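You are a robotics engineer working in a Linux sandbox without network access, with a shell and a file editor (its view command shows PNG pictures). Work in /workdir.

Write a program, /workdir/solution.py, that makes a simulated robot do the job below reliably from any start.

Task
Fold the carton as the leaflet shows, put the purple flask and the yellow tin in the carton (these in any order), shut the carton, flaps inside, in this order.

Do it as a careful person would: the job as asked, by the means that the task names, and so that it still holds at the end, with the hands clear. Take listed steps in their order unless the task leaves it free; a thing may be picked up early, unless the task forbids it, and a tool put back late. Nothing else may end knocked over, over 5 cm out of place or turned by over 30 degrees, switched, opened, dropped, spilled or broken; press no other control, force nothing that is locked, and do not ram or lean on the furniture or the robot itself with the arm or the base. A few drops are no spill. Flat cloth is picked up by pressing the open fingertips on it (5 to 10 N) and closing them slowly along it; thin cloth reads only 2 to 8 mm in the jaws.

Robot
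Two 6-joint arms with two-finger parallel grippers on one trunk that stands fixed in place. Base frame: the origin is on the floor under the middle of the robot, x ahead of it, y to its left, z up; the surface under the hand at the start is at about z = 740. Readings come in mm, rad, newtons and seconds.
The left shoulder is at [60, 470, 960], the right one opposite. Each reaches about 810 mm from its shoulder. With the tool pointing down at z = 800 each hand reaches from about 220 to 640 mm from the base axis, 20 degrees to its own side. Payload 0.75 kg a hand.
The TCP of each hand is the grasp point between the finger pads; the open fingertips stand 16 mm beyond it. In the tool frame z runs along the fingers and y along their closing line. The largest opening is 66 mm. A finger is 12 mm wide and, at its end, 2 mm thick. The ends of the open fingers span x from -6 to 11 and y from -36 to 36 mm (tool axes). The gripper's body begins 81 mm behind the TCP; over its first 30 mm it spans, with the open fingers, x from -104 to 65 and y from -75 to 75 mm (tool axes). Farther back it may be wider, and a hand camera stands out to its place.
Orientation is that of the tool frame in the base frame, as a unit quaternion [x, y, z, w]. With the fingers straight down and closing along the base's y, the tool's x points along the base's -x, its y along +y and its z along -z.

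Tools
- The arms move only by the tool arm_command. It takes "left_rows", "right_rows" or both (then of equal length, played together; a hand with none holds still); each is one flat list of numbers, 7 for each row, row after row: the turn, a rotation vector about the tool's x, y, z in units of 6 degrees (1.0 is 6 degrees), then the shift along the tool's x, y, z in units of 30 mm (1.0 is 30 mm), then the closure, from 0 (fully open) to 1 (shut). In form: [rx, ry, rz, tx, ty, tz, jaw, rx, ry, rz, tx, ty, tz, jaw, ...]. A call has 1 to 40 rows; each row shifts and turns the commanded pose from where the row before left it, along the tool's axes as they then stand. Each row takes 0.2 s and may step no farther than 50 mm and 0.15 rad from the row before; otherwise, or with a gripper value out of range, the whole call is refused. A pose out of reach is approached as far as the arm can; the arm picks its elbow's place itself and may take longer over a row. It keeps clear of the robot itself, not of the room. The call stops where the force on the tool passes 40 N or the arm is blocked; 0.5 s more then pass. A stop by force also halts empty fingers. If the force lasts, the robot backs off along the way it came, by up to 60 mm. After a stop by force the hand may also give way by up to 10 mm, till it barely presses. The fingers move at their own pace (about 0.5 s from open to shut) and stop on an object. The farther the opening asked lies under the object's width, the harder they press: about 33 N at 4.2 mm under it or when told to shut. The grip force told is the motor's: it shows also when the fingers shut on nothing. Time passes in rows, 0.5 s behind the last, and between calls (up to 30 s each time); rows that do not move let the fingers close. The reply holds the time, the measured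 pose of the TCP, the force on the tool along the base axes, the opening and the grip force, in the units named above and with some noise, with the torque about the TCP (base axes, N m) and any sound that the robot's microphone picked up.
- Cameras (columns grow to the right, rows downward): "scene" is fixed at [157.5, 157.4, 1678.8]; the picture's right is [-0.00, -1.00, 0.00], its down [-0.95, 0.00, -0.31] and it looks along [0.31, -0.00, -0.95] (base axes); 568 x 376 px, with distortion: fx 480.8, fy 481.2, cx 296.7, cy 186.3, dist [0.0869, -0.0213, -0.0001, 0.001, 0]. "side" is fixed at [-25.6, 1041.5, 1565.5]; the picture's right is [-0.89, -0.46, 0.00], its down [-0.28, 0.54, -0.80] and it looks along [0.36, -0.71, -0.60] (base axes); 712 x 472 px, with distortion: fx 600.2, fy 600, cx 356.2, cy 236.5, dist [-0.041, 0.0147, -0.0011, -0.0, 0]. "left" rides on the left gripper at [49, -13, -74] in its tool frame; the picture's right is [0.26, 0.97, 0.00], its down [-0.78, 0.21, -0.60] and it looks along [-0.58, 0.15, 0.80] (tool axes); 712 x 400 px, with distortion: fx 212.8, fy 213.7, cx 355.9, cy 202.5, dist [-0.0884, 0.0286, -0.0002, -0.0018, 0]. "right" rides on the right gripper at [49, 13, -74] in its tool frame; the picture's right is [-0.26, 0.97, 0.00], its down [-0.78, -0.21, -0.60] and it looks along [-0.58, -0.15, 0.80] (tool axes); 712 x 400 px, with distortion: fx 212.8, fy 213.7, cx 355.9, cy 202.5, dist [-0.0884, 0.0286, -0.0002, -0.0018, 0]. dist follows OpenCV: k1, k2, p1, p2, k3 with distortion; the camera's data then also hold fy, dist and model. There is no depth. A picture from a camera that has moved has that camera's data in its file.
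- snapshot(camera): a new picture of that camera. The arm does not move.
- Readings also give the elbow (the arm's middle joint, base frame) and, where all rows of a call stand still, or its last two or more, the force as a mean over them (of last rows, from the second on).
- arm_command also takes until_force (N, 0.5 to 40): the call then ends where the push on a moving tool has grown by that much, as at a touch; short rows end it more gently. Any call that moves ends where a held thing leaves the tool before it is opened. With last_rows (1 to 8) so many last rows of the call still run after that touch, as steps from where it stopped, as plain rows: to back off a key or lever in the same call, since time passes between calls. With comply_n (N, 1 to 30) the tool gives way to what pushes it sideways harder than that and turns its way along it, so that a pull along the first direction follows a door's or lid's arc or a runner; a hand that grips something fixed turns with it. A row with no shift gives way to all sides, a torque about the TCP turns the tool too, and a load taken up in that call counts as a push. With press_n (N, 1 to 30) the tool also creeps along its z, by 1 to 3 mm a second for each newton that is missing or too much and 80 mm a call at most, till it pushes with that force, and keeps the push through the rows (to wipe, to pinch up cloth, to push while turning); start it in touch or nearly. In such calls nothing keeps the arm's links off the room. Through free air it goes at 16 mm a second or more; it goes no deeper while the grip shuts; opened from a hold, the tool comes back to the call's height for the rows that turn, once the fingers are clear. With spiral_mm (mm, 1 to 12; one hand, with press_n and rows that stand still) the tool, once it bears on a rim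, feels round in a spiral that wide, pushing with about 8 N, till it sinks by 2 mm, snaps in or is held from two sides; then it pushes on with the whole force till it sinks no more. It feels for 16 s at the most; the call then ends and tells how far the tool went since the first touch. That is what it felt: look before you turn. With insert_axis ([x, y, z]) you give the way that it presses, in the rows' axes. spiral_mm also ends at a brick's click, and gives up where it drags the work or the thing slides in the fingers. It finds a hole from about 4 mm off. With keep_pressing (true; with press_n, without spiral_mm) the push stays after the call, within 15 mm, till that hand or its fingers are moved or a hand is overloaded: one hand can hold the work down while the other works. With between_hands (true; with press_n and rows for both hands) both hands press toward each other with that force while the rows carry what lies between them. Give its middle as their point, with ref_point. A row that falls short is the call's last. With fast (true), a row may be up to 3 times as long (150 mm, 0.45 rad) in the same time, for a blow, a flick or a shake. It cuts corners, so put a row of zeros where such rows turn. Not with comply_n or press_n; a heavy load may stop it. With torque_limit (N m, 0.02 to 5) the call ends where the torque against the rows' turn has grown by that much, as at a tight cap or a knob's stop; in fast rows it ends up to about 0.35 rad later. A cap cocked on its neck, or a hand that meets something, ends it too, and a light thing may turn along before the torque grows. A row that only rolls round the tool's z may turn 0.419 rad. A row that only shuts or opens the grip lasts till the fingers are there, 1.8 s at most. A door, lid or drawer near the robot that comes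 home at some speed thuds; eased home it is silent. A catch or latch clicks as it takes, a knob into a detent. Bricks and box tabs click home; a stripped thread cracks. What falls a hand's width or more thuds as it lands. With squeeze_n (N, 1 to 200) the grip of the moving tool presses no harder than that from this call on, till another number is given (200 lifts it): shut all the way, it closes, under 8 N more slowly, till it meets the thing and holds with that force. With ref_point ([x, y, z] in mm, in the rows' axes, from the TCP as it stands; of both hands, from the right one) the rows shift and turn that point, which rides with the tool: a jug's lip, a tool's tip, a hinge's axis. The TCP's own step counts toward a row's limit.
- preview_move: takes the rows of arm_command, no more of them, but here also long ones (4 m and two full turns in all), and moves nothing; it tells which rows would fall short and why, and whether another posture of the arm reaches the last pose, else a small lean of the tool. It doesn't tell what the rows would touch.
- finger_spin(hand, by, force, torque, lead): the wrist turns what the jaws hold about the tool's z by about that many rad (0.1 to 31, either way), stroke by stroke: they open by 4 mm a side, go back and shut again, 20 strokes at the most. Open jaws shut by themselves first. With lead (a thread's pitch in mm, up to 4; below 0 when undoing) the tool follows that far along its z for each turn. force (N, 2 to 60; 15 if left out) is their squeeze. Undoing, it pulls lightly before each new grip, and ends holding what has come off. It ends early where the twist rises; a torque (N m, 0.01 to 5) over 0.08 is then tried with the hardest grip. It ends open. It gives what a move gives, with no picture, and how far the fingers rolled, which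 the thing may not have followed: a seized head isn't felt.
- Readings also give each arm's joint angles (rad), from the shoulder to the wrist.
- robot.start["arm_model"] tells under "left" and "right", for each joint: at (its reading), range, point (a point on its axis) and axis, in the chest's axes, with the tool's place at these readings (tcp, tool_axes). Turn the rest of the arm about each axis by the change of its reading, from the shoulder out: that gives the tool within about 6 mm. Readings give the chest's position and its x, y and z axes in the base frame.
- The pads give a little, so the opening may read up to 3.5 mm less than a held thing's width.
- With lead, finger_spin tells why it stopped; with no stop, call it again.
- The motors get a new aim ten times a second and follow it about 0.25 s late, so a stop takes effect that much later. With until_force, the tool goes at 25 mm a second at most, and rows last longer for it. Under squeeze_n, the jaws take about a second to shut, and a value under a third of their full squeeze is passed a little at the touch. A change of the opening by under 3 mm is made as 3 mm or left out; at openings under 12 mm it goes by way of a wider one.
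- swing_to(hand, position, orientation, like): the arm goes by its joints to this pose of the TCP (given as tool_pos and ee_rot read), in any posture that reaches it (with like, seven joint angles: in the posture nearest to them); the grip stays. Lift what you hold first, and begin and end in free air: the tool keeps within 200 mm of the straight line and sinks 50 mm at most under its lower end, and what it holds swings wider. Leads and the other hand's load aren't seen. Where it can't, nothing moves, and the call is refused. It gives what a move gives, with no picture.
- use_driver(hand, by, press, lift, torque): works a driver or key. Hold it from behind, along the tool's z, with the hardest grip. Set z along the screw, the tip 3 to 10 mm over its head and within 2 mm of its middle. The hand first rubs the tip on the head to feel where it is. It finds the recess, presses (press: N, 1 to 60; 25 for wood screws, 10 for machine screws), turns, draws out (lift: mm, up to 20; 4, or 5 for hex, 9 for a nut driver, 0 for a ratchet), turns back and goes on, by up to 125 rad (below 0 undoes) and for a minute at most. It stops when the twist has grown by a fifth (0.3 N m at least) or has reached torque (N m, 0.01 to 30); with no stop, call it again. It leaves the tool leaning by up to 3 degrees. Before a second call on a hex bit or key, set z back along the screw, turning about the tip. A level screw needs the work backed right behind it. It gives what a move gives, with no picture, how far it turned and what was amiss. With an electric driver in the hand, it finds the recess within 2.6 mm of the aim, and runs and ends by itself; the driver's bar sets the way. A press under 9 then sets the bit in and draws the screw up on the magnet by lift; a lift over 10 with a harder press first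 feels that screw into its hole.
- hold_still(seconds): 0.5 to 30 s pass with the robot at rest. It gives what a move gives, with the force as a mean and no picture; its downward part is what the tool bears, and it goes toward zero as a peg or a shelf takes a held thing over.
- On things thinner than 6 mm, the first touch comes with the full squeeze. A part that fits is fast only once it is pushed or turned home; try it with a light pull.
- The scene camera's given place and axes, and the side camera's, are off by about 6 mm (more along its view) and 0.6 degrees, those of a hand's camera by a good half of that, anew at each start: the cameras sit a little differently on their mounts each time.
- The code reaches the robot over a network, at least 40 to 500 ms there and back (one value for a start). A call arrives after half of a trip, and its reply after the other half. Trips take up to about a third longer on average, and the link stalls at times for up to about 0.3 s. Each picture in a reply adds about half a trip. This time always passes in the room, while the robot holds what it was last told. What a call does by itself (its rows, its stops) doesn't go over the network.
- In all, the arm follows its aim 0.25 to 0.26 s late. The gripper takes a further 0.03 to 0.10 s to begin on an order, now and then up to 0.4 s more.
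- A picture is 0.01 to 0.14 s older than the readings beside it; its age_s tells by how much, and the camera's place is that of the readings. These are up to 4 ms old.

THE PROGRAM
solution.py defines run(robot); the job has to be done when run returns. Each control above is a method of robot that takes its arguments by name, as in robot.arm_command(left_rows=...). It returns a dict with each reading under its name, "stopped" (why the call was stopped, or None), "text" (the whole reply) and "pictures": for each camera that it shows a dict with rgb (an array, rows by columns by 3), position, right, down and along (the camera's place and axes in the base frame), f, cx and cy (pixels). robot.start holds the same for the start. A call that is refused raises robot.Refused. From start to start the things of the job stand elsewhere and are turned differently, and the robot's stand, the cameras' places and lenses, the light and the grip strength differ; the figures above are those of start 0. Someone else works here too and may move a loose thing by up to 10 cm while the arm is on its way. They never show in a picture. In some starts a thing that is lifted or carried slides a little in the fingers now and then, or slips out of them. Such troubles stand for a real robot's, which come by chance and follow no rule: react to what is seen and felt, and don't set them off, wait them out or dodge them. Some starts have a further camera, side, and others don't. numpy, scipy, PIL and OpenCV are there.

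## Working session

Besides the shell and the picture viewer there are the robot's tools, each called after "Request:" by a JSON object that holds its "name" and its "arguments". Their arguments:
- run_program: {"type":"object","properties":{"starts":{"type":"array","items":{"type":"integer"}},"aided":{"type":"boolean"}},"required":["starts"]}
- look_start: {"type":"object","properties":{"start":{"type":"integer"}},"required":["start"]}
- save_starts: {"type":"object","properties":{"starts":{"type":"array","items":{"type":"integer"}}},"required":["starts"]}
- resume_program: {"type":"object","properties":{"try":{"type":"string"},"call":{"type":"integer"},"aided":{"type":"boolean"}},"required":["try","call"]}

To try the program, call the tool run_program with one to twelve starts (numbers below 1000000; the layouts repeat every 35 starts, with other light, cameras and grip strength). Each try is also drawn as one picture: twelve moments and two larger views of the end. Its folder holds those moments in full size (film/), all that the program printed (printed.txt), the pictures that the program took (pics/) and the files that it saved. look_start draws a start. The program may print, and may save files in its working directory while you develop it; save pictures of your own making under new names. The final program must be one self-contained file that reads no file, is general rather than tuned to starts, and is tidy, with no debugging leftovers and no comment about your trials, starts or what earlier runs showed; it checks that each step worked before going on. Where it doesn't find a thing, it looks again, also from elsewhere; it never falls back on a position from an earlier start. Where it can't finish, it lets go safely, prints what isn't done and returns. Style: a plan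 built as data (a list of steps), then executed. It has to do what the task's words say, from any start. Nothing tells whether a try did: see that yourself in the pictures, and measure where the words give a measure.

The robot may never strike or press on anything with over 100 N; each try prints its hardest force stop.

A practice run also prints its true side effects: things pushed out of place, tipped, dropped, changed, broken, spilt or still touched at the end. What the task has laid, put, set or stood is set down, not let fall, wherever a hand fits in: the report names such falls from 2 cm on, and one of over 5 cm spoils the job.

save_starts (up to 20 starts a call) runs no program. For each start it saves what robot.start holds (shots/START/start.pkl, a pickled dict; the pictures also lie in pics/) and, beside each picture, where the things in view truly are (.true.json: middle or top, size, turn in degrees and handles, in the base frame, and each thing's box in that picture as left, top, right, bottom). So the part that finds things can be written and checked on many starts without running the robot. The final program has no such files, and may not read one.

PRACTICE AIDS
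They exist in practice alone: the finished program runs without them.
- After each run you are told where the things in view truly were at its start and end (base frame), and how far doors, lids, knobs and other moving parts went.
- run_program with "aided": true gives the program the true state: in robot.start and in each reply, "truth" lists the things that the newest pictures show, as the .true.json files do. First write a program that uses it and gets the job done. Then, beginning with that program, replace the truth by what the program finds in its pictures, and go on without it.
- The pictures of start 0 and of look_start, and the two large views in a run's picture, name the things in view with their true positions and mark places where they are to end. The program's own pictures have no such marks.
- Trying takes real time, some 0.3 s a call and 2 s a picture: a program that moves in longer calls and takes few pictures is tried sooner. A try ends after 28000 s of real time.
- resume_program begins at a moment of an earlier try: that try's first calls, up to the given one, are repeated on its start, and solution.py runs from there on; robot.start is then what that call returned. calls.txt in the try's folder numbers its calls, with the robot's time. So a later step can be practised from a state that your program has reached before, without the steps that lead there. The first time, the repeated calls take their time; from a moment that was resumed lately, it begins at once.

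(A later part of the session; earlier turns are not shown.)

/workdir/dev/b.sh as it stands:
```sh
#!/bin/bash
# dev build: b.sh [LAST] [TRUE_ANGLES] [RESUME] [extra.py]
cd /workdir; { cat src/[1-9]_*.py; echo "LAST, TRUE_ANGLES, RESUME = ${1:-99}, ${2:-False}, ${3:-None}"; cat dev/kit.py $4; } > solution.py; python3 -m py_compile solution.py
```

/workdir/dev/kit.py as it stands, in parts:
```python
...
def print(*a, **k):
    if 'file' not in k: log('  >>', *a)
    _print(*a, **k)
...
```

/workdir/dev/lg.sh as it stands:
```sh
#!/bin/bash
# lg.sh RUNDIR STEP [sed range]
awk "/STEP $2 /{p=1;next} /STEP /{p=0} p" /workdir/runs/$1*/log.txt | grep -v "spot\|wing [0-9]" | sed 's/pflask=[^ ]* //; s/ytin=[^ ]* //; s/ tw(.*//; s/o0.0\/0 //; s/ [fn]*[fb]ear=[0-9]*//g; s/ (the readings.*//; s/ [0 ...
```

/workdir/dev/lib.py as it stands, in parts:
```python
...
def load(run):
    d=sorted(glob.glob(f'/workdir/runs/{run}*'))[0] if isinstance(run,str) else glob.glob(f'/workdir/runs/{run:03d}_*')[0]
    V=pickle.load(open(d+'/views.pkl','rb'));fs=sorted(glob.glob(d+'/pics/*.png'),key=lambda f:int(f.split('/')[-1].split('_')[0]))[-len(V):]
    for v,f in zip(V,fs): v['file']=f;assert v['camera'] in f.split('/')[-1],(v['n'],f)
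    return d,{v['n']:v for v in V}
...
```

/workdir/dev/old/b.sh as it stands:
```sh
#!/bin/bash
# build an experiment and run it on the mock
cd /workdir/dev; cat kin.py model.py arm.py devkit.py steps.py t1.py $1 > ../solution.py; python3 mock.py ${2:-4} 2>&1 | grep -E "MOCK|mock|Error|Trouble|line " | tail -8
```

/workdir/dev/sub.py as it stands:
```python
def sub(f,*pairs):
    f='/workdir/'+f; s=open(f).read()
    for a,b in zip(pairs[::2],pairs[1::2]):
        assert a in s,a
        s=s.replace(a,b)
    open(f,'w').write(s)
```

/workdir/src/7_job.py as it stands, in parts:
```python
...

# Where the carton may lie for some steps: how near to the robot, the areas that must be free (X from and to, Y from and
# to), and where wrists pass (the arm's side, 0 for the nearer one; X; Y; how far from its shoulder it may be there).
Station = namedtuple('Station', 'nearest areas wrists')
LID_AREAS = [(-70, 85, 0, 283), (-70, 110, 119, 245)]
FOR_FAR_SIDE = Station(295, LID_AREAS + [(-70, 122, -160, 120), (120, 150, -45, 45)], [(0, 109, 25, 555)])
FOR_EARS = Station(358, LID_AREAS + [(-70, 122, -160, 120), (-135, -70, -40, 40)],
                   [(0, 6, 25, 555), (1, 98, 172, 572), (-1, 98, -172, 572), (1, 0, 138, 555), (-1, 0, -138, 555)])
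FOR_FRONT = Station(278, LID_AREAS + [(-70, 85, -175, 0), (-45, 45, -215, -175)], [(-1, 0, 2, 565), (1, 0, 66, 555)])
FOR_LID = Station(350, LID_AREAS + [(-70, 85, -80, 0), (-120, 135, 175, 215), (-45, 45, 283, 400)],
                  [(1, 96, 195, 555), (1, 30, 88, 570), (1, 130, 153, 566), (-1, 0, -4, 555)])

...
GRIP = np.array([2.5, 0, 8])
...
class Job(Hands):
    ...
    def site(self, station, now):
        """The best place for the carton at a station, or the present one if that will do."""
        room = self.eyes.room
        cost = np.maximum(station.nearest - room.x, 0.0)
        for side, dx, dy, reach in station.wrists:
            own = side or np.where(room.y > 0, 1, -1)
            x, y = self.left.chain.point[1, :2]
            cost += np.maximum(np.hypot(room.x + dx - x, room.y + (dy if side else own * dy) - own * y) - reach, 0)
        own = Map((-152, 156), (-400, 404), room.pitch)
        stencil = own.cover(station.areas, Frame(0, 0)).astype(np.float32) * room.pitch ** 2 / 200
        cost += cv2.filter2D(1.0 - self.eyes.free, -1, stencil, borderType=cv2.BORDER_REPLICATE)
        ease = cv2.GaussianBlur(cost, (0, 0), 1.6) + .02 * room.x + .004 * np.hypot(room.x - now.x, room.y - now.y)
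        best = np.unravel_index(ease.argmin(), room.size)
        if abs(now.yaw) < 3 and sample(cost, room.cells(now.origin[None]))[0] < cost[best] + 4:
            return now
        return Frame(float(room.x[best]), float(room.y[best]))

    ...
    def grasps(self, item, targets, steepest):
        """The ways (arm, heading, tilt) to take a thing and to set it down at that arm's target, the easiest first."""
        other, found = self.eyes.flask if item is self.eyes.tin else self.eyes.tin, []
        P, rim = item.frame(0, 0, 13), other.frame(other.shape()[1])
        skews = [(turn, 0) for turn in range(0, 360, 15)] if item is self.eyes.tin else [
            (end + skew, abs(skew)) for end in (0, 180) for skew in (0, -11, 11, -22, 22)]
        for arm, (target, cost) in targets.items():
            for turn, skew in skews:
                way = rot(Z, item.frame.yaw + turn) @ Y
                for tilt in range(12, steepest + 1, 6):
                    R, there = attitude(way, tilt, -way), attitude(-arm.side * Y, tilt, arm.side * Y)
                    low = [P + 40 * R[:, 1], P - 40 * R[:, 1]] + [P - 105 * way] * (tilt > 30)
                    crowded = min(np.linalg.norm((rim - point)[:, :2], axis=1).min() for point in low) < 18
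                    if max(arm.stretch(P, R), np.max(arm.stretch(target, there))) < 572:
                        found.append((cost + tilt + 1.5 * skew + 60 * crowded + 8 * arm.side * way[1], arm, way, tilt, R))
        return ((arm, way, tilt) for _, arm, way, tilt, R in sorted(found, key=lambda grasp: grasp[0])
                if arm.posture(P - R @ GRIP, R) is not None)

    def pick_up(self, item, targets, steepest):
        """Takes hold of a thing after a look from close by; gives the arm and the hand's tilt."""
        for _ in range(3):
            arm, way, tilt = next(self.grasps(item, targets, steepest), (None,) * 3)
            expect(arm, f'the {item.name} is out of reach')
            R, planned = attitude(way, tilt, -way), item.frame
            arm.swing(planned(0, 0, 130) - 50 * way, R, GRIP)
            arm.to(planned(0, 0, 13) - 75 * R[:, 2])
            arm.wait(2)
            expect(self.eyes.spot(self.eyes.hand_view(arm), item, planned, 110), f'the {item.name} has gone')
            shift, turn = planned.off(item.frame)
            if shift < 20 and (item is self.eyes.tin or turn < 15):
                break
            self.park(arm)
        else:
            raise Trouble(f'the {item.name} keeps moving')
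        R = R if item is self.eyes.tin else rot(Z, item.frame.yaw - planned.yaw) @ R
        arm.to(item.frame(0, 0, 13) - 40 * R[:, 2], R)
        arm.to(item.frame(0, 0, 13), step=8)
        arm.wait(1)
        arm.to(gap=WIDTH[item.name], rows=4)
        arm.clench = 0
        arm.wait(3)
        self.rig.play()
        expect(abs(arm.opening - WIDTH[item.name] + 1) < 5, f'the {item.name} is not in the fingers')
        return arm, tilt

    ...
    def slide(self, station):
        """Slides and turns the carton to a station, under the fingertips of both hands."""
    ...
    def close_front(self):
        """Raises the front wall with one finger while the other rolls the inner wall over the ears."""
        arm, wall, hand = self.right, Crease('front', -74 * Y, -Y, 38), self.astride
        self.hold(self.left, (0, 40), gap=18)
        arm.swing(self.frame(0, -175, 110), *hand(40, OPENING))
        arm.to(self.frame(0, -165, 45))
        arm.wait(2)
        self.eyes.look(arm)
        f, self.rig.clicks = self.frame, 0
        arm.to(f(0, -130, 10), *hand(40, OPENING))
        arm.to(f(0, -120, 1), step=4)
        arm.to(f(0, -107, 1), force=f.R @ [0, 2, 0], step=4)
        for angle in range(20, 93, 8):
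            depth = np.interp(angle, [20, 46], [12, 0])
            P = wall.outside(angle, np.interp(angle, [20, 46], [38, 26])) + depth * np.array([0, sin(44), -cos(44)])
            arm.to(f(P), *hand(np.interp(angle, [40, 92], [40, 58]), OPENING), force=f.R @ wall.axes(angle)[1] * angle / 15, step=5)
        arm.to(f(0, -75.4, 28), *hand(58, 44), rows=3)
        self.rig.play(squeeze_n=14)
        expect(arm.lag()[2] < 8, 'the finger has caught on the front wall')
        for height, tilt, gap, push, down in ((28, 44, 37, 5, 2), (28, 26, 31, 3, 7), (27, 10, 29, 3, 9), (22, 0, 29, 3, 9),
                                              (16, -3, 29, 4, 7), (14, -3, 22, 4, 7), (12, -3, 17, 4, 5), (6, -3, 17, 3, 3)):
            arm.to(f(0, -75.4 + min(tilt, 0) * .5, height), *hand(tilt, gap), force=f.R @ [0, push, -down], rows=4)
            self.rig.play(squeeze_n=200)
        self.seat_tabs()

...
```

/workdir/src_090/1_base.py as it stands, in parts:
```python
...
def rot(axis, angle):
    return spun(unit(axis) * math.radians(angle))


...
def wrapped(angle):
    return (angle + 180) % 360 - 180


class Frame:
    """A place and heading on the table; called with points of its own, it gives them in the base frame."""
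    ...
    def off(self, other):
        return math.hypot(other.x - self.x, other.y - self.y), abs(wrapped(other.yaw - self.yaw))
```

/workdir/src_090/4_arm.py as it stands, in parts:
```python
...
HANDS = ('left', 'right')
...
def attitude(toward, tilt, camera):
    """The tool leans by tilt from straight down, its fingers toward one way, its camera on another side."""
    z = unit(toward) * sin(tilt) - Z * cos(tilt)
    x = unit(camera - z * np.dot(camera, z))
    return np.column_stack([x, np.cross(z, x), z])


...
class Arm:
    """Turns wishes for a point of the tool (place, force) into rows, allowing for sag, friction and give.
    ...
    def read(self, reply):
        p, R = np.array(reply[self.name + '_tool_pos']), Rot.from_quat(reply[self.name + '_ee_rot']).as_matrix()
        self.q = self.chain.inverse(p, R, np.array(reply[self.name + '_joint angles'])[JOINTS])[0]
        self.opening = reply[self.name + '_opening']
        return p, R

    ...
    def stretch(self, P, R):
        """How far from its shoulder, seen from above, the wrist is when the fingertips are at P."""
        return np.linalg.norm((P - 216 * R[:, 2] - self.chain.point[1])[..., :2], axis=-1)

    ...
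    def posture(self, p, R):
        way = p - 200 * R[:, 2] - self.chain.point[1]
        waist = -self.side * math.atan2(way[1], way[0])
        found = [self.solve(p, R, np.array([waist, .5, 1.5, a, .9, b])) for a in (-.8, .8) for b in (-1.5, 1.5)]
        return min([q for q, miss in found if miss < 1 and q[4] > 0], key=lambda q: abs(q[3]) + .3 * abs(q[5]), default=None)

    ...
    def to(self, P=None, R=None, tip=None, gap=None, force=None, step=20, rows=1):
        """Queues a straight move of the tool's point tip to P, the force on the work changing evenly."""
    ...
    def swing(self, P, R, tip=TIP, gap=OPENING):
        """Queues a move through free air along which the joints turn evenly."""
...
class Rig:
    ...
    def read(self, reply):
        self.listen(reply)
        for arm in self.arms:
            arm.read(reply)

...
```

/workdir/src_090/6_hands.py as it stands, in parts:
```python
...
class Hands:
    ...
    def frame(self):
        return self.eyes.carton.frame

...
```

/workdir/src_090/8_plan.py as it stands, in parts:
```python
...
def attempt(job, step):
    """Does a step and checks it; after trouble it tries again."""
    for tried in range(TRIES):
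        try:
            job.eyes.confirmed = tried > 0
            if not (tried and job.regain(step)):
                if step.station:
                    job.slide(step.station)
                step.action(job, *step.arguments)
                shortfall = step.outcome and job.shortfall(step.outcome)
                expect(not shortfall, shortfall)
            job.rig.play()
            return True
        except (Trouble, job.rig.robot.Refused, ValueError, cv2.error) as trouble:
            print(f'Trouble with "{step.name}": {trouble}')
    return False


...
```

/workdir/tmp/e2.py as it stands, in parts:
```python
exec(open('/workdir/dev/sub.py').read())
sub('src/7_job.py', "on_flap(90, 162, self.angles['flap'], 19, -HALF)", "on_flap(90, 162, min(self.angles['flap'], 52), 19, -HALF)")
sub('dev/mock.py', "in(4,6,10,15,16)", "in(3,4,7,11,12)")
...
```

```bash
cd /workdir; python3 - <<'E'
exec(open('/workdir/dev/sub.py').read())
sub('src/7_job.py', "(22, 0, 29, 3, 9),\n                                              (16, -3, 29, 4, 7), (14, -3, 22, 4, 7), (12, -3, 17, 4, 5), (6, -3, 17, 3, 3))", "(21, 0, 29, 3, 9),\n                                              (13, -3, 29, 4, 7), (11, -3, 22, 4, 7), (9, -3, 17, 4, 5), (6, -3, 17, 3, 3))")
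E
dev/lg.sh 090_start35 16 '1,14p'; awk '/STEP 16 /{p=1} p' runs/090_start35/log.txt | grep spot | head -5; grep -h "spot.*flask" runs/090_start35/log.txt | head -30 | cut -c1-120; cat > tmp/gr.py <<'E'
import pickle,glob
exec(''.join(open(f).read() for f in sorted(glob.glob('/workdir/src/[1-9]_*.py'))))
st=pickle.load(open('/workdir/runs/090_start35/start.pkl','rb'))
s=pickle.load(open('/workdir/runs/090_start35/state16.pkl','rb')); print(s['frames'])
arms=[Arm(n,st) for n in HANDS]
np.set_printoptions(precision=2,suppress=True,linewidth=150)
f=Frame(*s['frames'][2]); P=f(0,0,13)
for arm in arms:
  for end in (0,180):
    for skew in (-33,-22,0,22,33):
        way=rot(Z,f.yaw+end+skew)@Y
        print(arm.name,end,skew,way[:2],[(round(float(arm.stretch(P,attitude(way,t,-way)))), arm.posture(P-attitude(way,t,-way)@GRIP,attitude(way,t,-way)) is not None) for t in (24,36,48,54)])
E
python3 tmp/gr.py
```

```text
348 look scene (362.8 -29.0 1.3) err(2.8 -6.0 -0.7) 505/2
348 >> Trouble with "put the purple flask in the carton": the purple flask is out of reach
352 look scene (362.8 -29.1 1.3) err(2.8 -6.1 -0.7) 520/2
353 look scene (362.8 -29.2 1.3) err(2.8 -6.2 -0.7) 509/2
353 >> Trouble with "put the purple flask in the carton": the purple flask is out of reach
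357 look scene (362.8 -29.1 1.3) err(2.8 -6.1 -0.7) 524/2
358 look scene (362.8 -29.2 1.4) err(2.8 -6.2 -0.6) 510/2
358 >> Trouble with "put the purple flask in the carton": the purple flask is out of reach
362 look scene (362.8 -29.1 1.3) err(2.8 -6.1 -0.7) 509/2
363 look scene (362.8 -29.0 1.3) err(2.8 -6.0 -0.7) 513/2
363 >> Trouble with "put the purple flask in the carton": the purple flask is out of reach
367 look scene (362.8 -29.0 1.4) err(2.8 -6.0 -0.6) 525/2
368 look scene (362.7 -29.2 1.3) err(2.7 -6.2 -0.7) 517/2
368 >> Trouble with "put the purple flask in the carton": the purple flask is out of reach
348 1112s   spot scene carton (362.8 -29.0 1.3) err(2.8 -6.0 -0.7)
348 1112s   spot scene purple flask (605.5 134.5 157.0) err(5.4 -4.8 -3.0)
352 1115s   spot scene carton (362.8 -29.1 1.3) err(2.8 -6.1 -0.7)
353 1115s   spot scene carton (362.8 -29.2 1.3) err(2.8 -6.2 -0.7)
353 1115s   spot scene purple flask (605.5 134.5 157.0) err(5.4 -4.8 -3.0)
4 7s   spot scene purple flask (608.5 152.5 157.0) err(8.4 13.2 -3.0)
54 96s   spot scene purple flask (605.5 134.5 157.0) err(5.4 -4.8 -3.0)
60 120s   spot scene purple flask (605.5 134.5 157.0) err(5.4 -4.8 -3.0)
225 714s   spot scene purple flask (605.5 134.5 157.0) err(5.4 -4.8 -3.0)
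348 1112s   spot scene purple flask (605.5 134.5 157.0) err(5.4 -4.8 -3.0)
353 1115s   spot scene purple flask (605.5 134.5 157.0) err(5.4 -4.8 -3.0)
358 1120s   spot scene purple flask (605.5 134.5 157.0) err(5.4 -4.8 -3.0)
363 1124s   spot scene purple flask (605.5 134.5 157.0) err(5.4 -4.8 -3.0)
368 1129s   spot scene purple flask (605.5 134.5 157.0) err(5.4 -4.8 -3.0)
[(np.float64(363.45538440883786), np.float64(-27.358852441881417), np.float64(1.261230599739804)), (np.float64(334.95538440883786), np.float64(-0.3588524418814174), np.float64(1.261230599739804)), (605.5, 134.5, 157.0)]
left 0 -33 [-0.83 -0.56] [(682, False), (703, False), (722, False), (730, False)]
left 0 -22 [-0.71 -0.71] [(666, False), (681, False), (696, False), (702, False)]
left 0 0 [-0.39 -0.92] [(633, False), (634, False), (637, False), (638, False)]
left 0 22 [-0.02 -1.  ] [(601, False), (586, True), (576, True), (572, False)]
left 0 33 [ 0.17 -0.98] [(586, True), (564, True), (547, True), (541, True)]
left 180 -33 [0.83 0.56] [(610, False), (599, False), (593, False), (590, False)]
left 180 -22 [0.71 0.71] [(626, False), (624, False), (623, False), (624, False)]
left 180 0 [0.39 0.92] [(659, False), (671, False), (683, False), (689, False)]
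left 180 22 [0.02 1.  ] [(689, False), (714, False), (735, False), (745, False)]
left 180 33 [-0.17  0.98] [(702, False), (731, False), (757, False), (768, False)]
right 0 -33 [-0.83 -0.56] [(900, False), (938, False), (971, False), (985, False)]
right 0 -22 [-0.71 -0.71] [(902, False), (941, False), (975, False), (989, False)]
right 0 0 [-0.39 -0.92] [(898, False), (935, False), (967, False), (981, False)]
right 0 22 [-0.02 -1.  ] [(882, False), (914, False), (941, False), (953, False)]
right 0 33 [ 0.17 -0.98] [(871, False), (898, False), (922, False), (932, False)]
right 180 -33 [0.83 0.56] [(729, False), (692, False), (659, False), (646, False)]
right 180 -22 [0.71 0.71] [(726, False), (687, False), (654, False), (640, False)]
right 180 0 [0.39 0.92] [(732, False), (695, False), (665, False), (652, False)]
right 180 22 [0.02 1.  ] [(750, False), (723, False), (701, False), (692, False)]
right 180 33 [-0.17  0.98] [(763, False), (743, False), (727, False), (720, False)]
```

```bash
cd /workdir; ls shots | tr '\n' ' '; cat > tmp/gr.py <<'E'
import pickle,glob,json
exec(''.join(open(f).read() for f in sorted(glob.glob('/workdir/src/[1-9]_*.py'))))
st=pickle.load(open('/workdir/runs/090_start35/start.pkl','rb'))
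arms=[Arm(n,st) for n in HANDS]
for k in range(20):
    fs=glob.glob(f'/workdir/shots/{k}/pics/*scene.true.json')
    if not fs: continue
    t=json.load(open(fs[0])); t=t if isinstance(t,list) else t.get('things',t)
    d={x['name']:x for x in t}
    g=lambda n:(np.round(d[n].get('centre') or d[n].get('middle'))[:2].astype(int).tolist(), round(d[n].get('yaw',0)))
    p=np.array(g('purple flask')[0]); 
    print(k,'carton',g('carton'),'flask',g('purple flask'),round(min(np.hypot(*(p-[60,470])),np.hypot(*(p-[60,-470])))),'tin',g('yellow tin'))
def cover(P,skews,tmax,lim):
    ok=0
    good=set()
    for a in range(0,360,3):
        way=rot(Z,a)@Y
        for arm in arms:
            for t in range(tmax,11,-6):
                R=attitude(way,t,-way)
                if arm.stretch(P,R)<lim and arm.posture(P-R@GRIP,R) is not None: good.add(a%180); break
    return np.mean([any(abs((y-g+90)%180-90)<=skews for g in good) for y in range(0,180,3)])
for x,y in [(560,0),(600,0),(560,70),(605,134),(640,134),(640,200),(640,60)]:
    P=np.array([x,y,753.]); print((x,y),round(np.hypot(x-60,y-470)),['%.2f'%cover(P,*a) for a in ((22,48,572),(33,48,572),(33,54,580))])
E
python3 tmp/gr.py
```

```text
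0 1 10 11 12 13 14 15 16 17 18 19 2 3 4 5 6 7 8 9 0 carton ([420, 178], -11) flask ([596, 128], 160) 636 tin ([474, -46], 18)
1 carton ([316, 5], -34) flask ([518, -2], -115) 655 tin ([519, -137], -158)
2 carton ([273, -9], -6) flask ([495, 59], 24) 598 tin ([454, -102], -42)
3 carton ([315, -132], 5) flask ([508, 47], -54) 616 tin ([510, -106], 103)
4 carton ([344, -38], 6) flask ([524, 21], 123) 646 tin ([525, -186], -146)
5 carton ([318, -2], -12) flask ([543, 77], -21) 623 tin ([474, -191], 83)
6 carton ([324, -52], -14) flask ([554, -144], -160) 592 tin ([520, 12], -157)
7 carton ([346, 3], 18) flask ([525, -210], 163) 533 tin ([518, -86], 51)
8 carton ([405, 112], 20) flask ([593, 190], 150) 602 tin ([600, -30], 39)
9 carton ([447, 53], -3) flask ([513, -157], 30) 551 tin ([638, 87], -114)
10 carton ([379, 123], -10) flask ([568, 166], -98) 592 tin ([562, -40], -119)
11 carton ([330, -158], 28) flask ([542, 40], -119) 646 tin ([566, -143], -143)
12 carton ([345, -22], 12) flask ([536, 108], -16) 598 tin ([539, -113], 116)
13 carton ([298, -48], 6) flask ([490, 155], 147) 533 tin ([498, -147], -19)
14 carton ([372, 118], 24) flask ([557, 236], 168) 549 tin ([585, 15], 10)
15 carton ([319, 6], -24) flask ([514, -29], -177) 633 tin ([479, -175], 75)
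16 carton ([286, -37], -2) flask ([527, 8], -11) 657 tin ([499, -205], 42)
17 carton ([344, 109], 33) flask ([544, 219], -83) 545 tin ([527, -5], -14)
18 carton ([346, -118], 5) flask ([494, 132], 109) 550 tin ([538, -21], 82)
19 carton ([371, 47], 10) flask ([555, 123], 90) 605 tin ([558, -57], 170)
(560, 0) 686 ['1.00', '1.00', '1.00']
(600, 0) 716 ['0.95', '1.00', '1.00']
(560, 70) 640 ['0.88', '1.00', '1.00']
(605, 134) 640 ['0.87', '1.00', '1.00']
(640, 134) 670 ['0.75', '0.88', '0.92']
(640, 200) 640 ['0.88', '1.00', '1.00']
(640, 60) 710 ['0.53', '0.67', '0.70']
```

```bash
cd /workdir; for s in 40 52; do grep -B7 -A12 "cannot reach" runs/090_start$s/log.txt | grep -v "look scene\|spot scene carton" | cut -c1-170 | head -16; echo; done; grep -B5 -A3 "went out of reach" runs/090_start38/log.txt | cut -c1-220 | head -24
```

```text
333 1074s   spot right yellow tin (328.6 1.5 1.7) err(3.6 -1.5 -0.0)
334 1078s STEP 16 put the purple flask in the carton
335 1078s   spot scene purple flask (544.0 58.0 -22.0) err(5.3 -7.8 -1.0)
336 1084s   r(167 24 62) e(1 -1 -1) F(0 1 -0) o65.9/66   
337 1084s   spot right purple flask (547.5 63.0 -23.0) err(8.8 -2.8 -2.0)
337 1084s   >> Trouble with "put the purple flask in the carton": the right hand cannot reach [548.  63. 753.]
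340 1088s   r(168 25 62) e(0 0 2) F(2 2 -1) o65.9/66   
343 1093s   spot scene purple flask (544.0 59.5 -28.0) err(5.3 -6.3 -7.0)
344 1099s   r(162 29 63) e(1 -1 0) F(2 3 -1) o65.9/66   
345 1099s   spot right purple flask (546.0 60.0 -27.0) err(7.3 -5.8 -6.0)
346 1104s   r(191 81 15) e(-0 2 2) F(1 1 -1) o41.9/0   
347 1107s   r(132 0 15) e(3 -0 2) F(-3 -3 -1) o41.9/0  carton=351,-19,741,1,0 pflask=484,-5,753,5,1 
348 1114s    carton=345,-18,741,-1,0 ytin=321,4,756,80,0 
349 1114s   spot scene purple flask (488.5 -24.5 5.0) err(3.5 -7.5 0.0)

340 1084s   spot right yellow tin (327.5 6.5 0.5) err(-1.5 4.5 -0.0)
341 1088s STEP 16 put the purple flask in the carton
342 1088s   spot scene purple flask (532.0 218.5 -82.0) err(0.9 1.0 1.0)
343 1093s   r(2 0 135) e(2 0 0) F(-1 0 -1) o66.0/66   
344 1093s   look right (354.5 -20.5 0.6) err(-0.5 1.5 -0.4) 156/3 tw(-0.0 0.4 1.5)
344 1093s   >> Trouble with "put the purple flask in the carton": the left hand cannot reach [582. 225. 870.]
347 1097s   r(1 0 136) e(-0 1 1) F(0 -0 -1) o66.0/66   
350 1101s   spot scene purple flask (532.0 218.5 -84.0) err(0.9 1.0 -1.0)
351 1106s   r(-1 -0 135) e(-1 -0 0) F(-0 -1 1) o66.0/66   
352 1106s   look right (354.6 -20.3 0.6) err(-0.4 1.7 -0.4) 159/2 tw(-0.0 0.3 1.4)
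353 1114s   l(164 235 86) e(-0 -0 -0) F(-1 1 1) o66.0/66   
354 1114s   spot left purple flask (531.0 220.5 -82.0) err(-0.1 3.0 1.0)
355 1118s   l(182 240 14) e(3 1 1) F(-3 1 1) o41.3/0  pflask=545,218,753,-83,0 
356 1127s   l(30 6 17) e(0 0 2) F(-2 2 0) o41.3/0  pflask=384,-25,756,179,0 ytin=324,4,756,31,0 

302 983s   look right (355.4 -17.2 2.6) err(-1.6 -5.2 -0.4) 87/0 tw(-1.1 -0.4 -1.6)
303 992s   l(-113 195 25) e(-0 -0 -0) F(0 1 1) o65.6/66 r(-1 128 3) e(-1 -2 0) F(1 3 -22) o43.2/44  carton=355,-14,741,3,0 
304 992s   look left (353.4 -19.0 2.6) err(-1.6 -5.0 -0.4) 58/0 tw(0.5 0.5 -0.6)
305 995s    ! arm_command left hand out of reach, approached as far as the arm can: row 5 (row 5: the arm would meet the robot's body; short by 3.0 mm and 0.0 rad)
305 995s   l(-112 197 4) e(-6 2 4) F(8 -4 -29) o65.6/63   
305 995s   >> Trouble with "fold the lid's near wing": a move went out of reach
308 999s   l(-111 197 4) e(0 0 -0) F(-0 -0 0) o65.6/66 r(0 130 4) e(-1 0 1) F(1 1 -1) o53.2/53  nbear=94 
311 1010s   look scene (356.2 -22.6 3.0) err(1.2 -7.6 -0.0) 553/1 tw(0.0 0.0 0.0)
311 1010s   spot scene carton (356.2 -22.6 3.0) err(1.2 -7.6 -0.0)
--
317 1032s   look left (355.5 -19.0 3.2) err(0.5 -4.0 0.2) 29/0 tw(-0.2 -0.2 0.4)
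317 1032s   measure near wing 10.5 true 0
318 1032s   look left (352.9 -19.9 2.8) err(-2.1 -4.9 -0.2) 57/0 tw(0.7 0.5 -0.6)
319 1035s    ! arm_command left hand out of reach, approached as far as the arm can: row 1 (row 1: the arm would meet the robot's body; short by 3.0 mm and 0.0 rad)
319 1035s   l(-111 198 10) e(-5 3 10) F(10 -10 -45) o65.6/63   
319 1035s   >> Trouble with "fold the lid's near wing": a move went out of reach
322 1039s   l(-110 198 10) e(-0 1 -0) F(0 0 1) o65.6/66 r(2 131 4) e(0 0 1) F(1 2 -1) o53.6/54   
325 1050s   look scene (356.6 -23.3 3.4) err(1.6 -8.3 -0.6) 562/0 tw(0.0 0.0 0.0)
325 1050s   spot scene carton (356.6 -23.3 3.4) err(1.6 -8.3 -0.6)
```

```bash
cd /workdir; python3 - <<'E'
exec(open('/workdir/dev/sub.py').read())
sub('src/7_job.py',
"""# Where the carton may lie for some steps: how near to the robot, the areas that must be free (X from and to, Y from and
# to), and where wrists pass (the arm's side, 0 for the nearer one; X; Y; how far from its shoulder it may be there).
Station = namedtuple('Station', 'nearest areas wrists')
""",
"""# Where the carton may lie for some steps: how near to the robot, the areas that must be free (X from and to, Y from and
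# to), and where wrists pass (the arm's side, 0 for the nearer one; X; Y; most and least distance from its shoulder).
Station = namedtuple('Station', 'nearest areas wrists')
Wrist = namedtuple('Wrist', 'side x y most least', defaults=(0,))
""",
"""FOR_FRONT = Station(278, LID_AREAS + [(-70, 85, -175, 0), (-45, 45, -215, -175)], [(-1, 0, 2, 565), (1, 0, 66, 555)])
FOR_LID = Station(350,""",
"""FOR_FRONT = Station(278, LID_AREAS + [(-70, 85, -175, 0), (-45, 45, -215, -175)],
                    [(-1, 0, 2, 565), (-1, 0, -234, 565, 345), (1, 0, 66, 555)])
FOR_LID = Station(353,""",
"""        for side, dx, dy, reach in station.wrists:
""", """        for side, dx, dy, most, least in (Wrist(*wrist) for wrist in station.wrists):
""",
"""            cost += np.maximum(np.hypot(room.x + dx - x, room.y + (dy if side else own * dy) - own * y) - reach, 0)
""", """            distance = np.hypot(room.x + dx - x, room.y + (dy if side else own * dy) - own * y)
            cost += abs(distance - np.clip(distance, least, most))
""",
"(0, -11, 11, -22, 22)]", "(0, -11, 11, -22, 22, -32, 32)]",
"""                        found.append((cost + tilt + 1.5 * skew + 60 * crowded + 8 * arm.side * way[1], arm, way, tilt, R))
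        return ((arm, way, tilt) for _, arm, way, tilt, R in sorted(found, key=lambda grasp: grasp[0])
                if arm.posture(P - R @ GRIP, R) is not None)
""", """                        found.append((cost + tilt + 1.5 * skew + 60 * crowded + 8 * arm.side * way[1], arm, way, tilt))
        return (grasp for _, *grasp in sorted(found, key=lambda grasp: grasp[0]) if self.approach(item, *grasp))

    def approach(self, item, arm, way, tilt):
        \"\"\"The poses by which a hand comes to a thing, or None unless it reaches them all and can lift the thing.\"\"\"
        R, P = attitude(way, tilt, -way), item.frame(0, 0, 13)
        poses = [(P + 117 * Z - 50 * way, R), (P - 75 * R[:, 2], R), (P - 40 * R[:, 2], R), (P, R)]
        if all(arm.posture(point - R @ GRIP, R) is not None for point, _ in poses + [(P + 36 * Z, R)]):
            return poses
""",
"""            R, planned = attitude(way, tilt, -way), item.frame
            arm.swing(planned(0, 0, 130) - 50 * way, R, GRIP)
            arm.to(planned(0, 0, 13) - 75 * R[:, 2])
""", """            poses, planned = self.approach(item, arm, way, tilt), item.frame
            arm.swing(*poses[0], GRIP)
            arm.to(*poses[1])
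""",
"""            shift, turn = planned.off(item.frame)
            if shift < 20 and (item is self.eyes.tin or turn < 15):
                break
""", """            turn = wrapped(item.frame.yaw - planned.yaw) * (item is self.eyes.flask)
            poses = self.approach(item, arm, rot(Z, turn) @ way, tilt)
            if poses and planned.off(item.frame)[0] < 20 and abs(turn) < 15:
                break
""",
"""        R = R if item is self.eyes.tin else rot(Z, item.frame.yaw - planned.yaw) @ R
        arm.to(item.frame(0, 0, 13) - 40 * R[:, 2], R)
        arm.to(item.frame(0, 0, 13), step=8)
""", """        arm.to(*poses[2])
        arm.to(*poses[3], step=8)
""")
sub('src/8_plan.py', """                    job.slide(step.station)
""", """                    job.slide(step.station._replace(nearest=step.station.nearest + 5 * tried))
""", '"""Does a step and checks it; after trouble it tries again."""', '"""Does a step and checks it; after trouble it tries again, with the carton a little farther from the trunk."""')
E
sed -n 1,60p dev/mock.py; dev/b.sh; time python3 dev/mock.py 0 3 5 2>&1 | tail -20
```

```text
"""contact-free stand-in for the robot: catches crashes, reach problems and near misses before a real try"""
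import sys,pickle,glob,json,os,numpy as np,cv2
from scipy.spatial.transform import Rotation as Rot
from scipy.spatial import cKDTree
def box(x,y,z,n=12): return np.array([(a,b,c) for a in np.linspace(*x,2+int((x[1]-x[0])/n)) for b in np.linspace(*y,2+int((y[1]-y[0])/n)) for c in np.linspace(*z,2+int((z[1]-z[0])/n))])
D405=np.array([(-100-12*u+36*v,y,-88-18*u-23*v) for u in(0,.5,1) for v in np.linspace(0,1,5) for y in(-21,-7,7,21)])
BODY=np.vstack([box((-21,21),(-75,75),(-100,-81),9),box((20,65),(-22,22),(-88,-70),9),D405,box((-70,-28),(-18,18),(-135,-118)),box((-30,30),(-30,30),(-235,-100),15)])
class Mock:
    class Refused(Exception): pass
    def __init__(s,st):
        s.start=pickle.load(open(f'/workdir/shots/{st}/start.pkl','rb'));s.T={}
        for f in glob.glob(f'/workdir/shots/{st}/pics/*.true.json'):
            t=json.load(open(f))
            for x in (t if isinstance(t,list) else t['things']): s.T[x['name']]=x
        s.start.setdefault('text','');s.t=0;s.worst={};s.notes=[]
    def attach(s,g):
        s.g=g;job=s.job=g['JOB'];eyes=job.eyes;s.arms={a.name:a for a in job.rig.arms};Frame=g['Frame']
        s.q={h:a.q for h,a in s.arms.items()};s.cmd={h:a.sent[:2] for h,a in s.arms.items()}
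        s.true={n:Frame(*s.T[n]['centre'][:2],s.T[n]['yaw']) for n in('carton','yellow tin','purple flask')}
        f=s.true['purple flask'];s.true['purple flask']=Frame(*f(0,-12,0)[:2],f.yaw)
        view=g['View'](s.start['pictures']['scene']);view.table|=g['grown']((view.light<-.55)&~view.purple,2)>0
        def spot(v,t,*a):
            if t.frame is None or t.name!='carton': t.frame=s.true[t.name]
            return True
        def seen(*a): job.rig.play(); s.t+=.5; return view
        want={'top':65,'inner':2,'flap':56,'back':19,'far wing':98,'near wing':98}
        def measure(v,n,**k): eyes.carton.angles[n]=want.get(n,87); return eyes.carton.angles[n]
        eyes.spot,eyes.fixed_view,eyes.hand_view,eyes.look,eyes.measure=spot,seen,seen,seen,measure
        eyes.sight=lambda arm:(seen(),g['Sighting'](arm,0,0,0,0,0))[1]
        g['calibrate']=lambda *a:eyes.carton.frame;g['fit']=lambda *a,**k:g['Fit'](eyes.carton.frame,np.zeros(6),0,0,0,0)
        carry=job.carry
        def carried(arm,tilt,item,path):
            way=arm.pose(arm.aim)[1][:,2];flip=way@item.frame.R[:,1]*-arm.side<0
            s.true[item.name]=Frame(*path[-1][:2],180*flip);s.notes.append('%s%s%d(%.0f,%.0f)'%(item.name[0],arm.name[0].upper(),tilt,*path[-1][:2]));carry(arm,tilt,item,path)
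        job.carry=carried
        slide=g['Job'].slide
        s.last=None
    def note(s,key,value,limit):
        if value<limit and value<s.worst.get((s.g['STEP'],key),1e9): s.worst[s.g['STEP'],key]=value
    def reply(s):
        r={k:v for k,v in s.start.items() if k not in('pictures','arm_model')}; r.update(text='click',stopped=None,clock=s.t,pictures={})
        f=s.job.frame
        if f and f is not s.last: s.last=f; s.notes.append('C%d(%.0f,%.0f)'%(s.g['STEP'],f.x,f.y))
        for h,a in s.arms.items():
            p,R=a.chain.forward(a.aim)[:2]; r[h+'_joint angles']=np.insert(a.aim,2,0).tolist(); r[h+'_tool_pos']=p.tolist(); r[h+'_ee_rot']=Rot.from_matrix(R).as_quat().tolist(); r[h+'_opening']=a.gap+3*(s.g['STEP'] in(3,4,7,11,12,13) and 50<a.gap<57)
        return r
    def swing_to(s,hand,position,orientation,like=None):
        s.cmd[hand]=(np.array(position),Rot.from_quat(orientation).as_matrix()); s.t+=1; return s.reply()
    def arm_command(s,left_rows=None,right_rows=None,**kw):
        rows={h:np.reshape(r,(-1,7)) for h,r in(('left',left_rows),('right',right_rows)) if r is not None};n=len(next(iter(rows.values())));assert n<=40 and all(len(r)==n for r in rows.values())
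        for k in range(n):
            for h in rows:
                r=rows[h][k];ch=s.arms[h].chain;p,R=s.cmd[h]; assert np.linalg.norm(r[:3])*np.radians(6)<=.15 and np.linalg.norm(r[3:6])*30<=50 and 0<=r[6]<=1,(h,r)
                s.cmd[h]=(p+R@r[3:6]*30,R@Rot.from_rotvec(np.radians(6)*r[:3]).as_matrix()); q,e=ch.inverse(*s.cmd[h],s.q[h])
                s.note('reach '+h[0],-e,-1);s.note('jump '+h[0],-np.abs(q-s.q[h]).max()*100,-30);s.note('q5 '+h[0],q[4]*100,25);s.q[h]=q
            if k%2==0 or k==n-1:
                B={}
                for h,a in s.arms.items():
                    p,R=a.chain.forward(s.q[h]+s.g['SAG']*a.chain.weight(s.q[h]))[:2];B[h]=p+np.vstack([BODY,s.g['FINGER']+[0,15,0],(s.g['FINGER']+[0,15,0])*[1,-1,1]])@R.T
                    if h in rows: near=B[h][B[h][:,2]<836];s.note('platform '+h[0],near[:,0].min()-178 if len(near) else 99,12)
0 1071s C1(420,178) yR18(538,-92) C3(310,176) C4(370,80) C7(370,-4) yR12(343,23) pL42(570,152) pL18(400,2) | 4:hands=17 4:platform l=12 11:hands=16 12:hands=10 17:hands=13
3 1104s C1(315,-132) pR30(570,-200) yR18(534,-84) C3(310,-120) C4(370,-76) C7(298,28) C11(366,-20) yR12(339,7) pR12(396,-30) | 4:hands=17 4:platform r=12 8:jump r=-30 11:hands=15 12:hands=9 17:hands=13
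5 1088s C1(318,-2) yR12(538,-172) C3(310,-44) C4(370,-44) C7(298,28) C11(366,-20) yR12(339,7) pL24(396,-30) | 4:platform r=11 8:jump r=-30 11:hands=15 12:hands=9 17:hands=13
real	0m47.657s
user	0m47.657s
sys	0m0.104s
```

```bash
cd /workdir; rm -rf src_101; cp -r src src_101; dev/b.sh
```

```text
(no output)
```

Request:
{"name": "run_program", "arguments": {"starts": [35,38,49,51,53,71,75,76,79,80,81,87], "aided": true}}

```text
start 35: the program ran to its end; ended at 1230 s after 380 calls; force stops 0; side effects: none; picture: runs/101_start35/film.png
truly, at the start (base frame, mm): carton middle [420.0, 178.0, 741.0], turned -11.0 degrees; purple flask middle [596.0, 128.0, 753.0], turned 160.0 degrees; carton inside top [420.0, 179.0, 743.0], turned -11.0 degrees; yellow tin middle [474.0, -46.0, 753.0], turned 18.0 degrees; carton lid middle [455.0, 356.0, 741.0], turned to 0.0 degrees (shut 90.0, open 0.0); carton left lid wing middle [366.0, 376.0, 741.0], turned to 0.0 degrees (shut 90.0, open 0.0); carton lid flap middle [471.0, 438.0, 741.0], turned to 0.0 degrees (shut 90.0, open 0.0); carton back wall middle [438.0, 269.0, 741.0], turned to -0.0 degrees (shut 90.0, open 0.0); carton right lid wing middle [545.0, 341.0, 741.0], turned to 0.0 degrees (shut 90.0, open 0.0); carton left back ear middle [339.0, 288.0, 741.0], turned to 0.0 degrees (shut 90.0, open 0.0); carton inner wall middle [394.0, 43.0, 741.0], turned to 0.0 degrees (shut 90.0, open 0.0); carton wall top middle [398.0, 64.0, 741.0], turned to 0.0 degrees (shut 90.0, open 0.0); carton right back ear middle [536.0, 249.0, 741.0], turned to 0.0 degrees (shut 90.0, open 0.0); carton front wall middle [402.0, 86.0, 741.0], turned to -0.0 degrees (shut 90.0, open 0.0); carton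 left front ear middle [303.0, 105.0, 741.0], turned to 0.0 degrees (shut 90.0, open 0.0); battery cell middle [400.0, -222.0, 752.0], turned -90.0 degrees
truly, at the end (base frame, mm): carton middle [363.0, -24.0, 741.0], turned 1.0 degrees; purple flask middle [391.0, -28.0, 756.0], turned 172.0 degrees; carton inside top [363.0, -22.0, 743.0], turned 1.0 degrees; yellow tin middle [323.0, 2.0, 756.0], turned 48.0 degrees; speed knob middle [275.0, -525.0, 750.0], turned 90.0 degrees; turntable base middle [439.0, -445.0, 764.0], turned -90.0 degrees; brass pinion middle [275.0, -360.0, 750.0], turned 90.0 degrees; orange roller middle [372.0, -290.0, 755.0], turned 180.0 degrees; blue gear middle [275.0, -295.0, 750.0], turned 90.0 degrees; orange roller middle [426.0, -290.0, 755.0], turned 0.0 degrees; orange roller middle [484.0, -290.0, 755.0], turned 180.0 degrees; turntable platter middle [440.0, -680.0, 756.0], turned 90.0 degrees; battery cell middle [400.0, -222.0, 752.0], turned -90.0 degrees; parts board middle [455.0, -250.0, 743.0], turned -90.0 degrees; large gear middle [275.0, -215.0, 752.0], turned 90.0 degrees; orange roller middle [540.0, -290.0, 755.0], turned 180.0 degrees
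truly, parts that move: carton lid turns from 90 (shut) to 0 (open) degrees: 0 at the start, -0.3 to 94.9 on the way, 94.9 at the end; carton left lid wing turns from 90 (shut) to 0 (open) degrees: 0 at the start, 0 to 166.5 on the way, 97.2 at the end; carton lid flap turns from 90 (shut) to 0 (open) degrees: 0 at the start, 0 to 109.9 on the way, 84.7 at the end; carton back wall turns from 90 (shut) to 0 (open) degrees: -0 at the start, -0.4 to 90.7 on the way, 87.8 at the end; carton right lid wing turns from 90 (shut) to 0 (open) degrees: 0 at the start, 0 to 172 on the way, 100.6 at the end; carton left back ear turns from 90 (shut) to 0 (open) degrees: 0 at the start, -18.3 to 156.3 on the way, 91.2 at the end; carton inner wall turns from 90 (shut) to 0 (open) degrees: 0 at the start, -1 to 98.8 on the way, 92.7 at the end; carton wall top turns from 90 (shut) to 0 (open) degrees: 0 at the start, -0.1 to 113.1 on the way, 86.3 at the end
ok to 18
END carton=363,-24,741,1,0 pflask=391,-28,756,172,0 ytin=323,2,756,48,0 lid=95 nwing=97 flap=85 back=88 fwing=101 nbear=91 inner=93 top=86 fbear=92 front=89 nfear=90 nside=90 fside=90 ffear=90

start 38: the program ran to its end; ended at 1283 s after 382 calls; force stops 0; side effects: none; picture: runs/101_start38/film.png
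truly, at the start (base frame, mm): carton middle [315.0, -132.0, 741.0], turned 5.0 degrees; purple flask middle [508.0, 47.0, 753.0], turned -54.0 degrees; carton inside top [315.0, -130.0, 743.0], turned 5.0 degrees; yellow tin middle [510.0, -106.0, 753.0], turned 103.0 degrees; battery cell middle [460.0, -372.0, 752.0], turned -90.0 degrees; orange roller middle [434.0, -440.0, 755.0], turned 180.0 degrees; orange roller middle [490.0, -440.0, 755.0], turned 180.0 degrees; carton right lid wing middle [391.0, 59.0, 741.0], turned to 0.0 degrees (shut 90.0, open 0.0); parts board middle [405.0, -400.0, 743.0], turned -90.0 degrees; carton lid middle [300.0, 48.0, 741.0], turned to 0.0 degrees (shut 90.0, open 0.0); battery cell middle [350.0, -372.0, 752.0], turned -90.0 degrees; orange roller middle [376.0, -440.0, 755.0], turned 0.0 degrees; carton lid flap middle [293.0, 132.0, 741.0], turned to 0.0 degrees (shut 90.0, open 0.0); carton back wall middle [307.0, -39.0, 741.0], turned to -0.0 degrees (shut 90.0, open 0.0); carton right back ear middle [408.0, -32.0, 741.0], turned to 0.0 degrees (shut 90.0, open 0.0); orange roller middle [322.0, -440.0, 755.0], turned 180.0 degrees
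truly, at the end (base frame, mm): carton middle [366.0, -33.0, 741.0], turned 0.0 degrees; purple flask middle [393.0, -36.0, 756.0], turned 0.0 degrees; carton inside top [366.0, -31.0, 743.0], turned 0.0 degrees; orange roller middle [322.0, -440.0, 755.0], turned 180.0 degrees; orange roller middle [376.0, -440.0, 755.0], turned 0.0 degrees; orange roller middle [434.0, -440.0, 755.0], turned 180.0 degrees; battery cell middle [350.0, -372.0, 752.0], turned -90.0 degrees; parts board middle [405.0, -400.0, 743.0], turned -90.0 degrees; blue gear middle [225.0, -445.0, 750.0], turned 90.0 degrees; brass pinion middle [225.0, -510.0, 750.0], turned 90.0 degrees; purple t-shirt middle [384.0, 609.0, 758.0], its own corners (two of the hem, then the upper outer ends) [[167.0, 723.0, 742.0], [217.0, 427.0, 742.0], [482.0, 364.0, 743.0], [499.0, 753.0, 748.0]], the middle of its top edge [551.0, 617.0, 747.0], 34% lying open; turntable base middle [389.0, -595.0, 764.0], turned -90.0 degrees; orange roller middle [490.0, -440.0, 755.0], turned 180.0 degrees; large gear middle [225.0, -365.0, 752.0], turned 90.0 degrees; battery cell middle [460.0, -372.0, 752.0], turned -90.0 degrees; speed knob middle [225.0, -675.0, 750.0], turned 90.0 degrees
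truly, parts that move: carton right lid wing turns from 90 (shut) to 0 (open) degrees: 0 at the start, 0 to 172 on the way, 100.9 at the end; carton lid turns from 90 (shut) to 0 (open) degrees: 0 at the start, -0.4 to 94.3 on the way, 94.3 at the end; carton lid flap turns from 90 (shut) to 0 (open) degrees: 0 at the start, 0 to 112.7 on the way, 84.4 at the end; carton back wall turns from 90 (shut) to 0 (open) degrees: -0 at the start, -0.5 to 90.7 on the way, 88.1 at the end; carton right back ear turns from 90 (shut) to 0 (open) degrees: 0 at the start, -18.9 to 151.7 on the way, 91.3 at the end; carton left back ear turns from 90 (shut) to 0 (open) degrees: 0 at the start, -17.3 to 151.8 on the way, 91.2 at the end; carton left lid wing turns from 90 (shut) to 0 (open) degrees: 0 at the start, 0 to 163.5 on the way, 95.7 at the end; carton left side turns from 90 (shut) to 0 (open) degrees: 0 at the start, 0 to 142.1 on the way, 89.4 at the end
Trouble with "put the yellow tin in the carton": the yellow tin is not in the fingers
ok to 18
END carton=366,-33,741,0,0 pflask=393,-36,756,0,0 ytin=339,-5,756,116,0 fwing=101 lid=94 flap=84 back=88 fbear=91 nbear=91 nwing=96 nside=89 fside=89 ffear=89 front=89 top=87 inner=93 nfear=90

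start 49: the program ran to its end; ended at 1347 s after 369 calls; force stops 0; side effects: none; picture: runs/101_start49/film.png
truly, at the start (base frame, mm): carton middle [372.0, 118.0, 741.0], turned 24.0 degrees; purple flask middle [557.0, 236.0, 753.0], turned 168.0 degrees; carton inside top [371.0, 119.0, 743.0], turned 24.0 degrees; yellow tin middle [585.0, 15.0, 753.0], turned 10.0 degrees; carton left front ear middle [318.0, -9.0, 741.0], turned to 0.0 degrees (shut 90.0, open 0.0); carton inner wall middle [428.0, -8.0, 741.0], turned to 0.0 degrees (shut 90.0, open 0.0); carton wall top middle [419.0, 12.0, 741.0], turned to 0.0 degrees (shut 90.0, open 0.0); battery cell middle [400.0, -222.0, 752.0], turned -90.0 degrees; carton front wall middle [410.0, 32.0, 741.0], turned to -0.0 degrees (shut 90.0, open 0.0); large gear middle [275.0, -215.0, 752.0], turned 90.0 degrees; carton left side middle [280.0, 77.0, 741.0], turned to 0.0 degrees (shut 90.0, open 0.0); carton right back ear middle [426.0, 243.0, 741.0], turned to 0.0 degrees (shut 90.0, open 0.0); carton back wall middle [334.0, 203.0, 741.0], turned to -0.0 degrees (shut 90.0, open 0.0); orange roller middle [372.0, -290.0, 755.0], turned 180.0 degrees; carton right lid wing middle [381.0, 322.0, 741.0], turned to 0.0 degrees (shut 90.0, open 0.0); parts board middle [455.0, -250.0, 743.0], turned -90.0 degrees
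truly, at the end (base frame, mm): carton middle [373.0, -32.0, 741.0], turned 1.0 degrees; purple flask middle [399.0, -36.0, 756.0], turned 180.0 degrees; carton inside top [373.0, -30.0, 743.0], turned 1.0 degrees; yellow tin middle [333.0, 4.0, 756.0], turned -22.0 degrees; speed knob middle [275.0, -525.0, 750.0], turned 90.0 degrees; turntable base middle [439.0, -445.0, 764.0], turned -90.0 degrees; brass pinion middle [275.0, -360.0, 750.0], turned 90.0 degrees; orange roller middle [372.0, -290.0, 755.0], turned 180.0 degrees; blue gear middle [275.0, -295.0, 750.0], turned 90.0 degrees; orange roller middle [426.0, -290.0, 755.0], turned 0.0 degrees; turntable platter middle [440.0, -680.0, 756.0], turned 90.0 degrees; orange roller middle [484.0, -290.0, 755.0], turned 180.0 degrees; battery cell middle [400.0, -222.0, 752.0], turned -90.0 degrees; parts board middle [455.0, -250.0, 743.0], turned -90.0 degrees; orange roller middle [540.0, -290.0, 755.0], turned 180.0 degrees; large gear middle [275.0, -215.0, 752.0], turned 90.0 degrees
truly, parts that move: carton left front ear turns from 90 (shut) to 0 (open) degrees: 0 at the start, -16.7 to 153.5 on the way, 89.5 at the end; carton inner wall turns from 90 (shut) to 0 (open) degrees: 0 at the start, -1.1 to 106.3 on the way, 96.5 at the end; carton wall top turns from 90 (shut) to 0 (open) degrees: 0 at the start, -0.2 to 109.3 on the way, 82.3 at the end; carton front wall turns from 90 (shut) to 0 (open) degrees: -0 at the start, -0.2 to 90.8 on the way, 89.2 at the end; carton left side turns from 90 (shut) to 0 (open) degrees: 0 at the start, 0 to 141.9 on the way, 89.6 at the end; carton right back ear turns from 90 (shut) to 0 (open) degrees: 0 at the start, -18.2 to 155.5 on the way, 89.3 at the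 end; carton back wall turns from 90 (shut) to 0 (open) degrees: -0 at the start, -0.5 to 90.7 on the way, 86.9 at the end; carton right lid wing turns from 90 (shut) to 0 (open) degrees: 0 at the start, 0 to 172 on the way, 101.1 at the end
ok to 18
END carton=373,-32,741,1,0 pflask=399,-36,756,180,0 ytin=333,4,756,-22,0 nfear=90 inner=96 top=82 front=89 nside=90 fbear=89 back=87 fwing=101 flap=84 lid=96 fside=90 nbear=89 nwing=95 ffear=90

start 51: the program ran to its end; ended at 1196 s after 379 calls; force stops 0; side effects: none; picture: runs/101_start51/film.png
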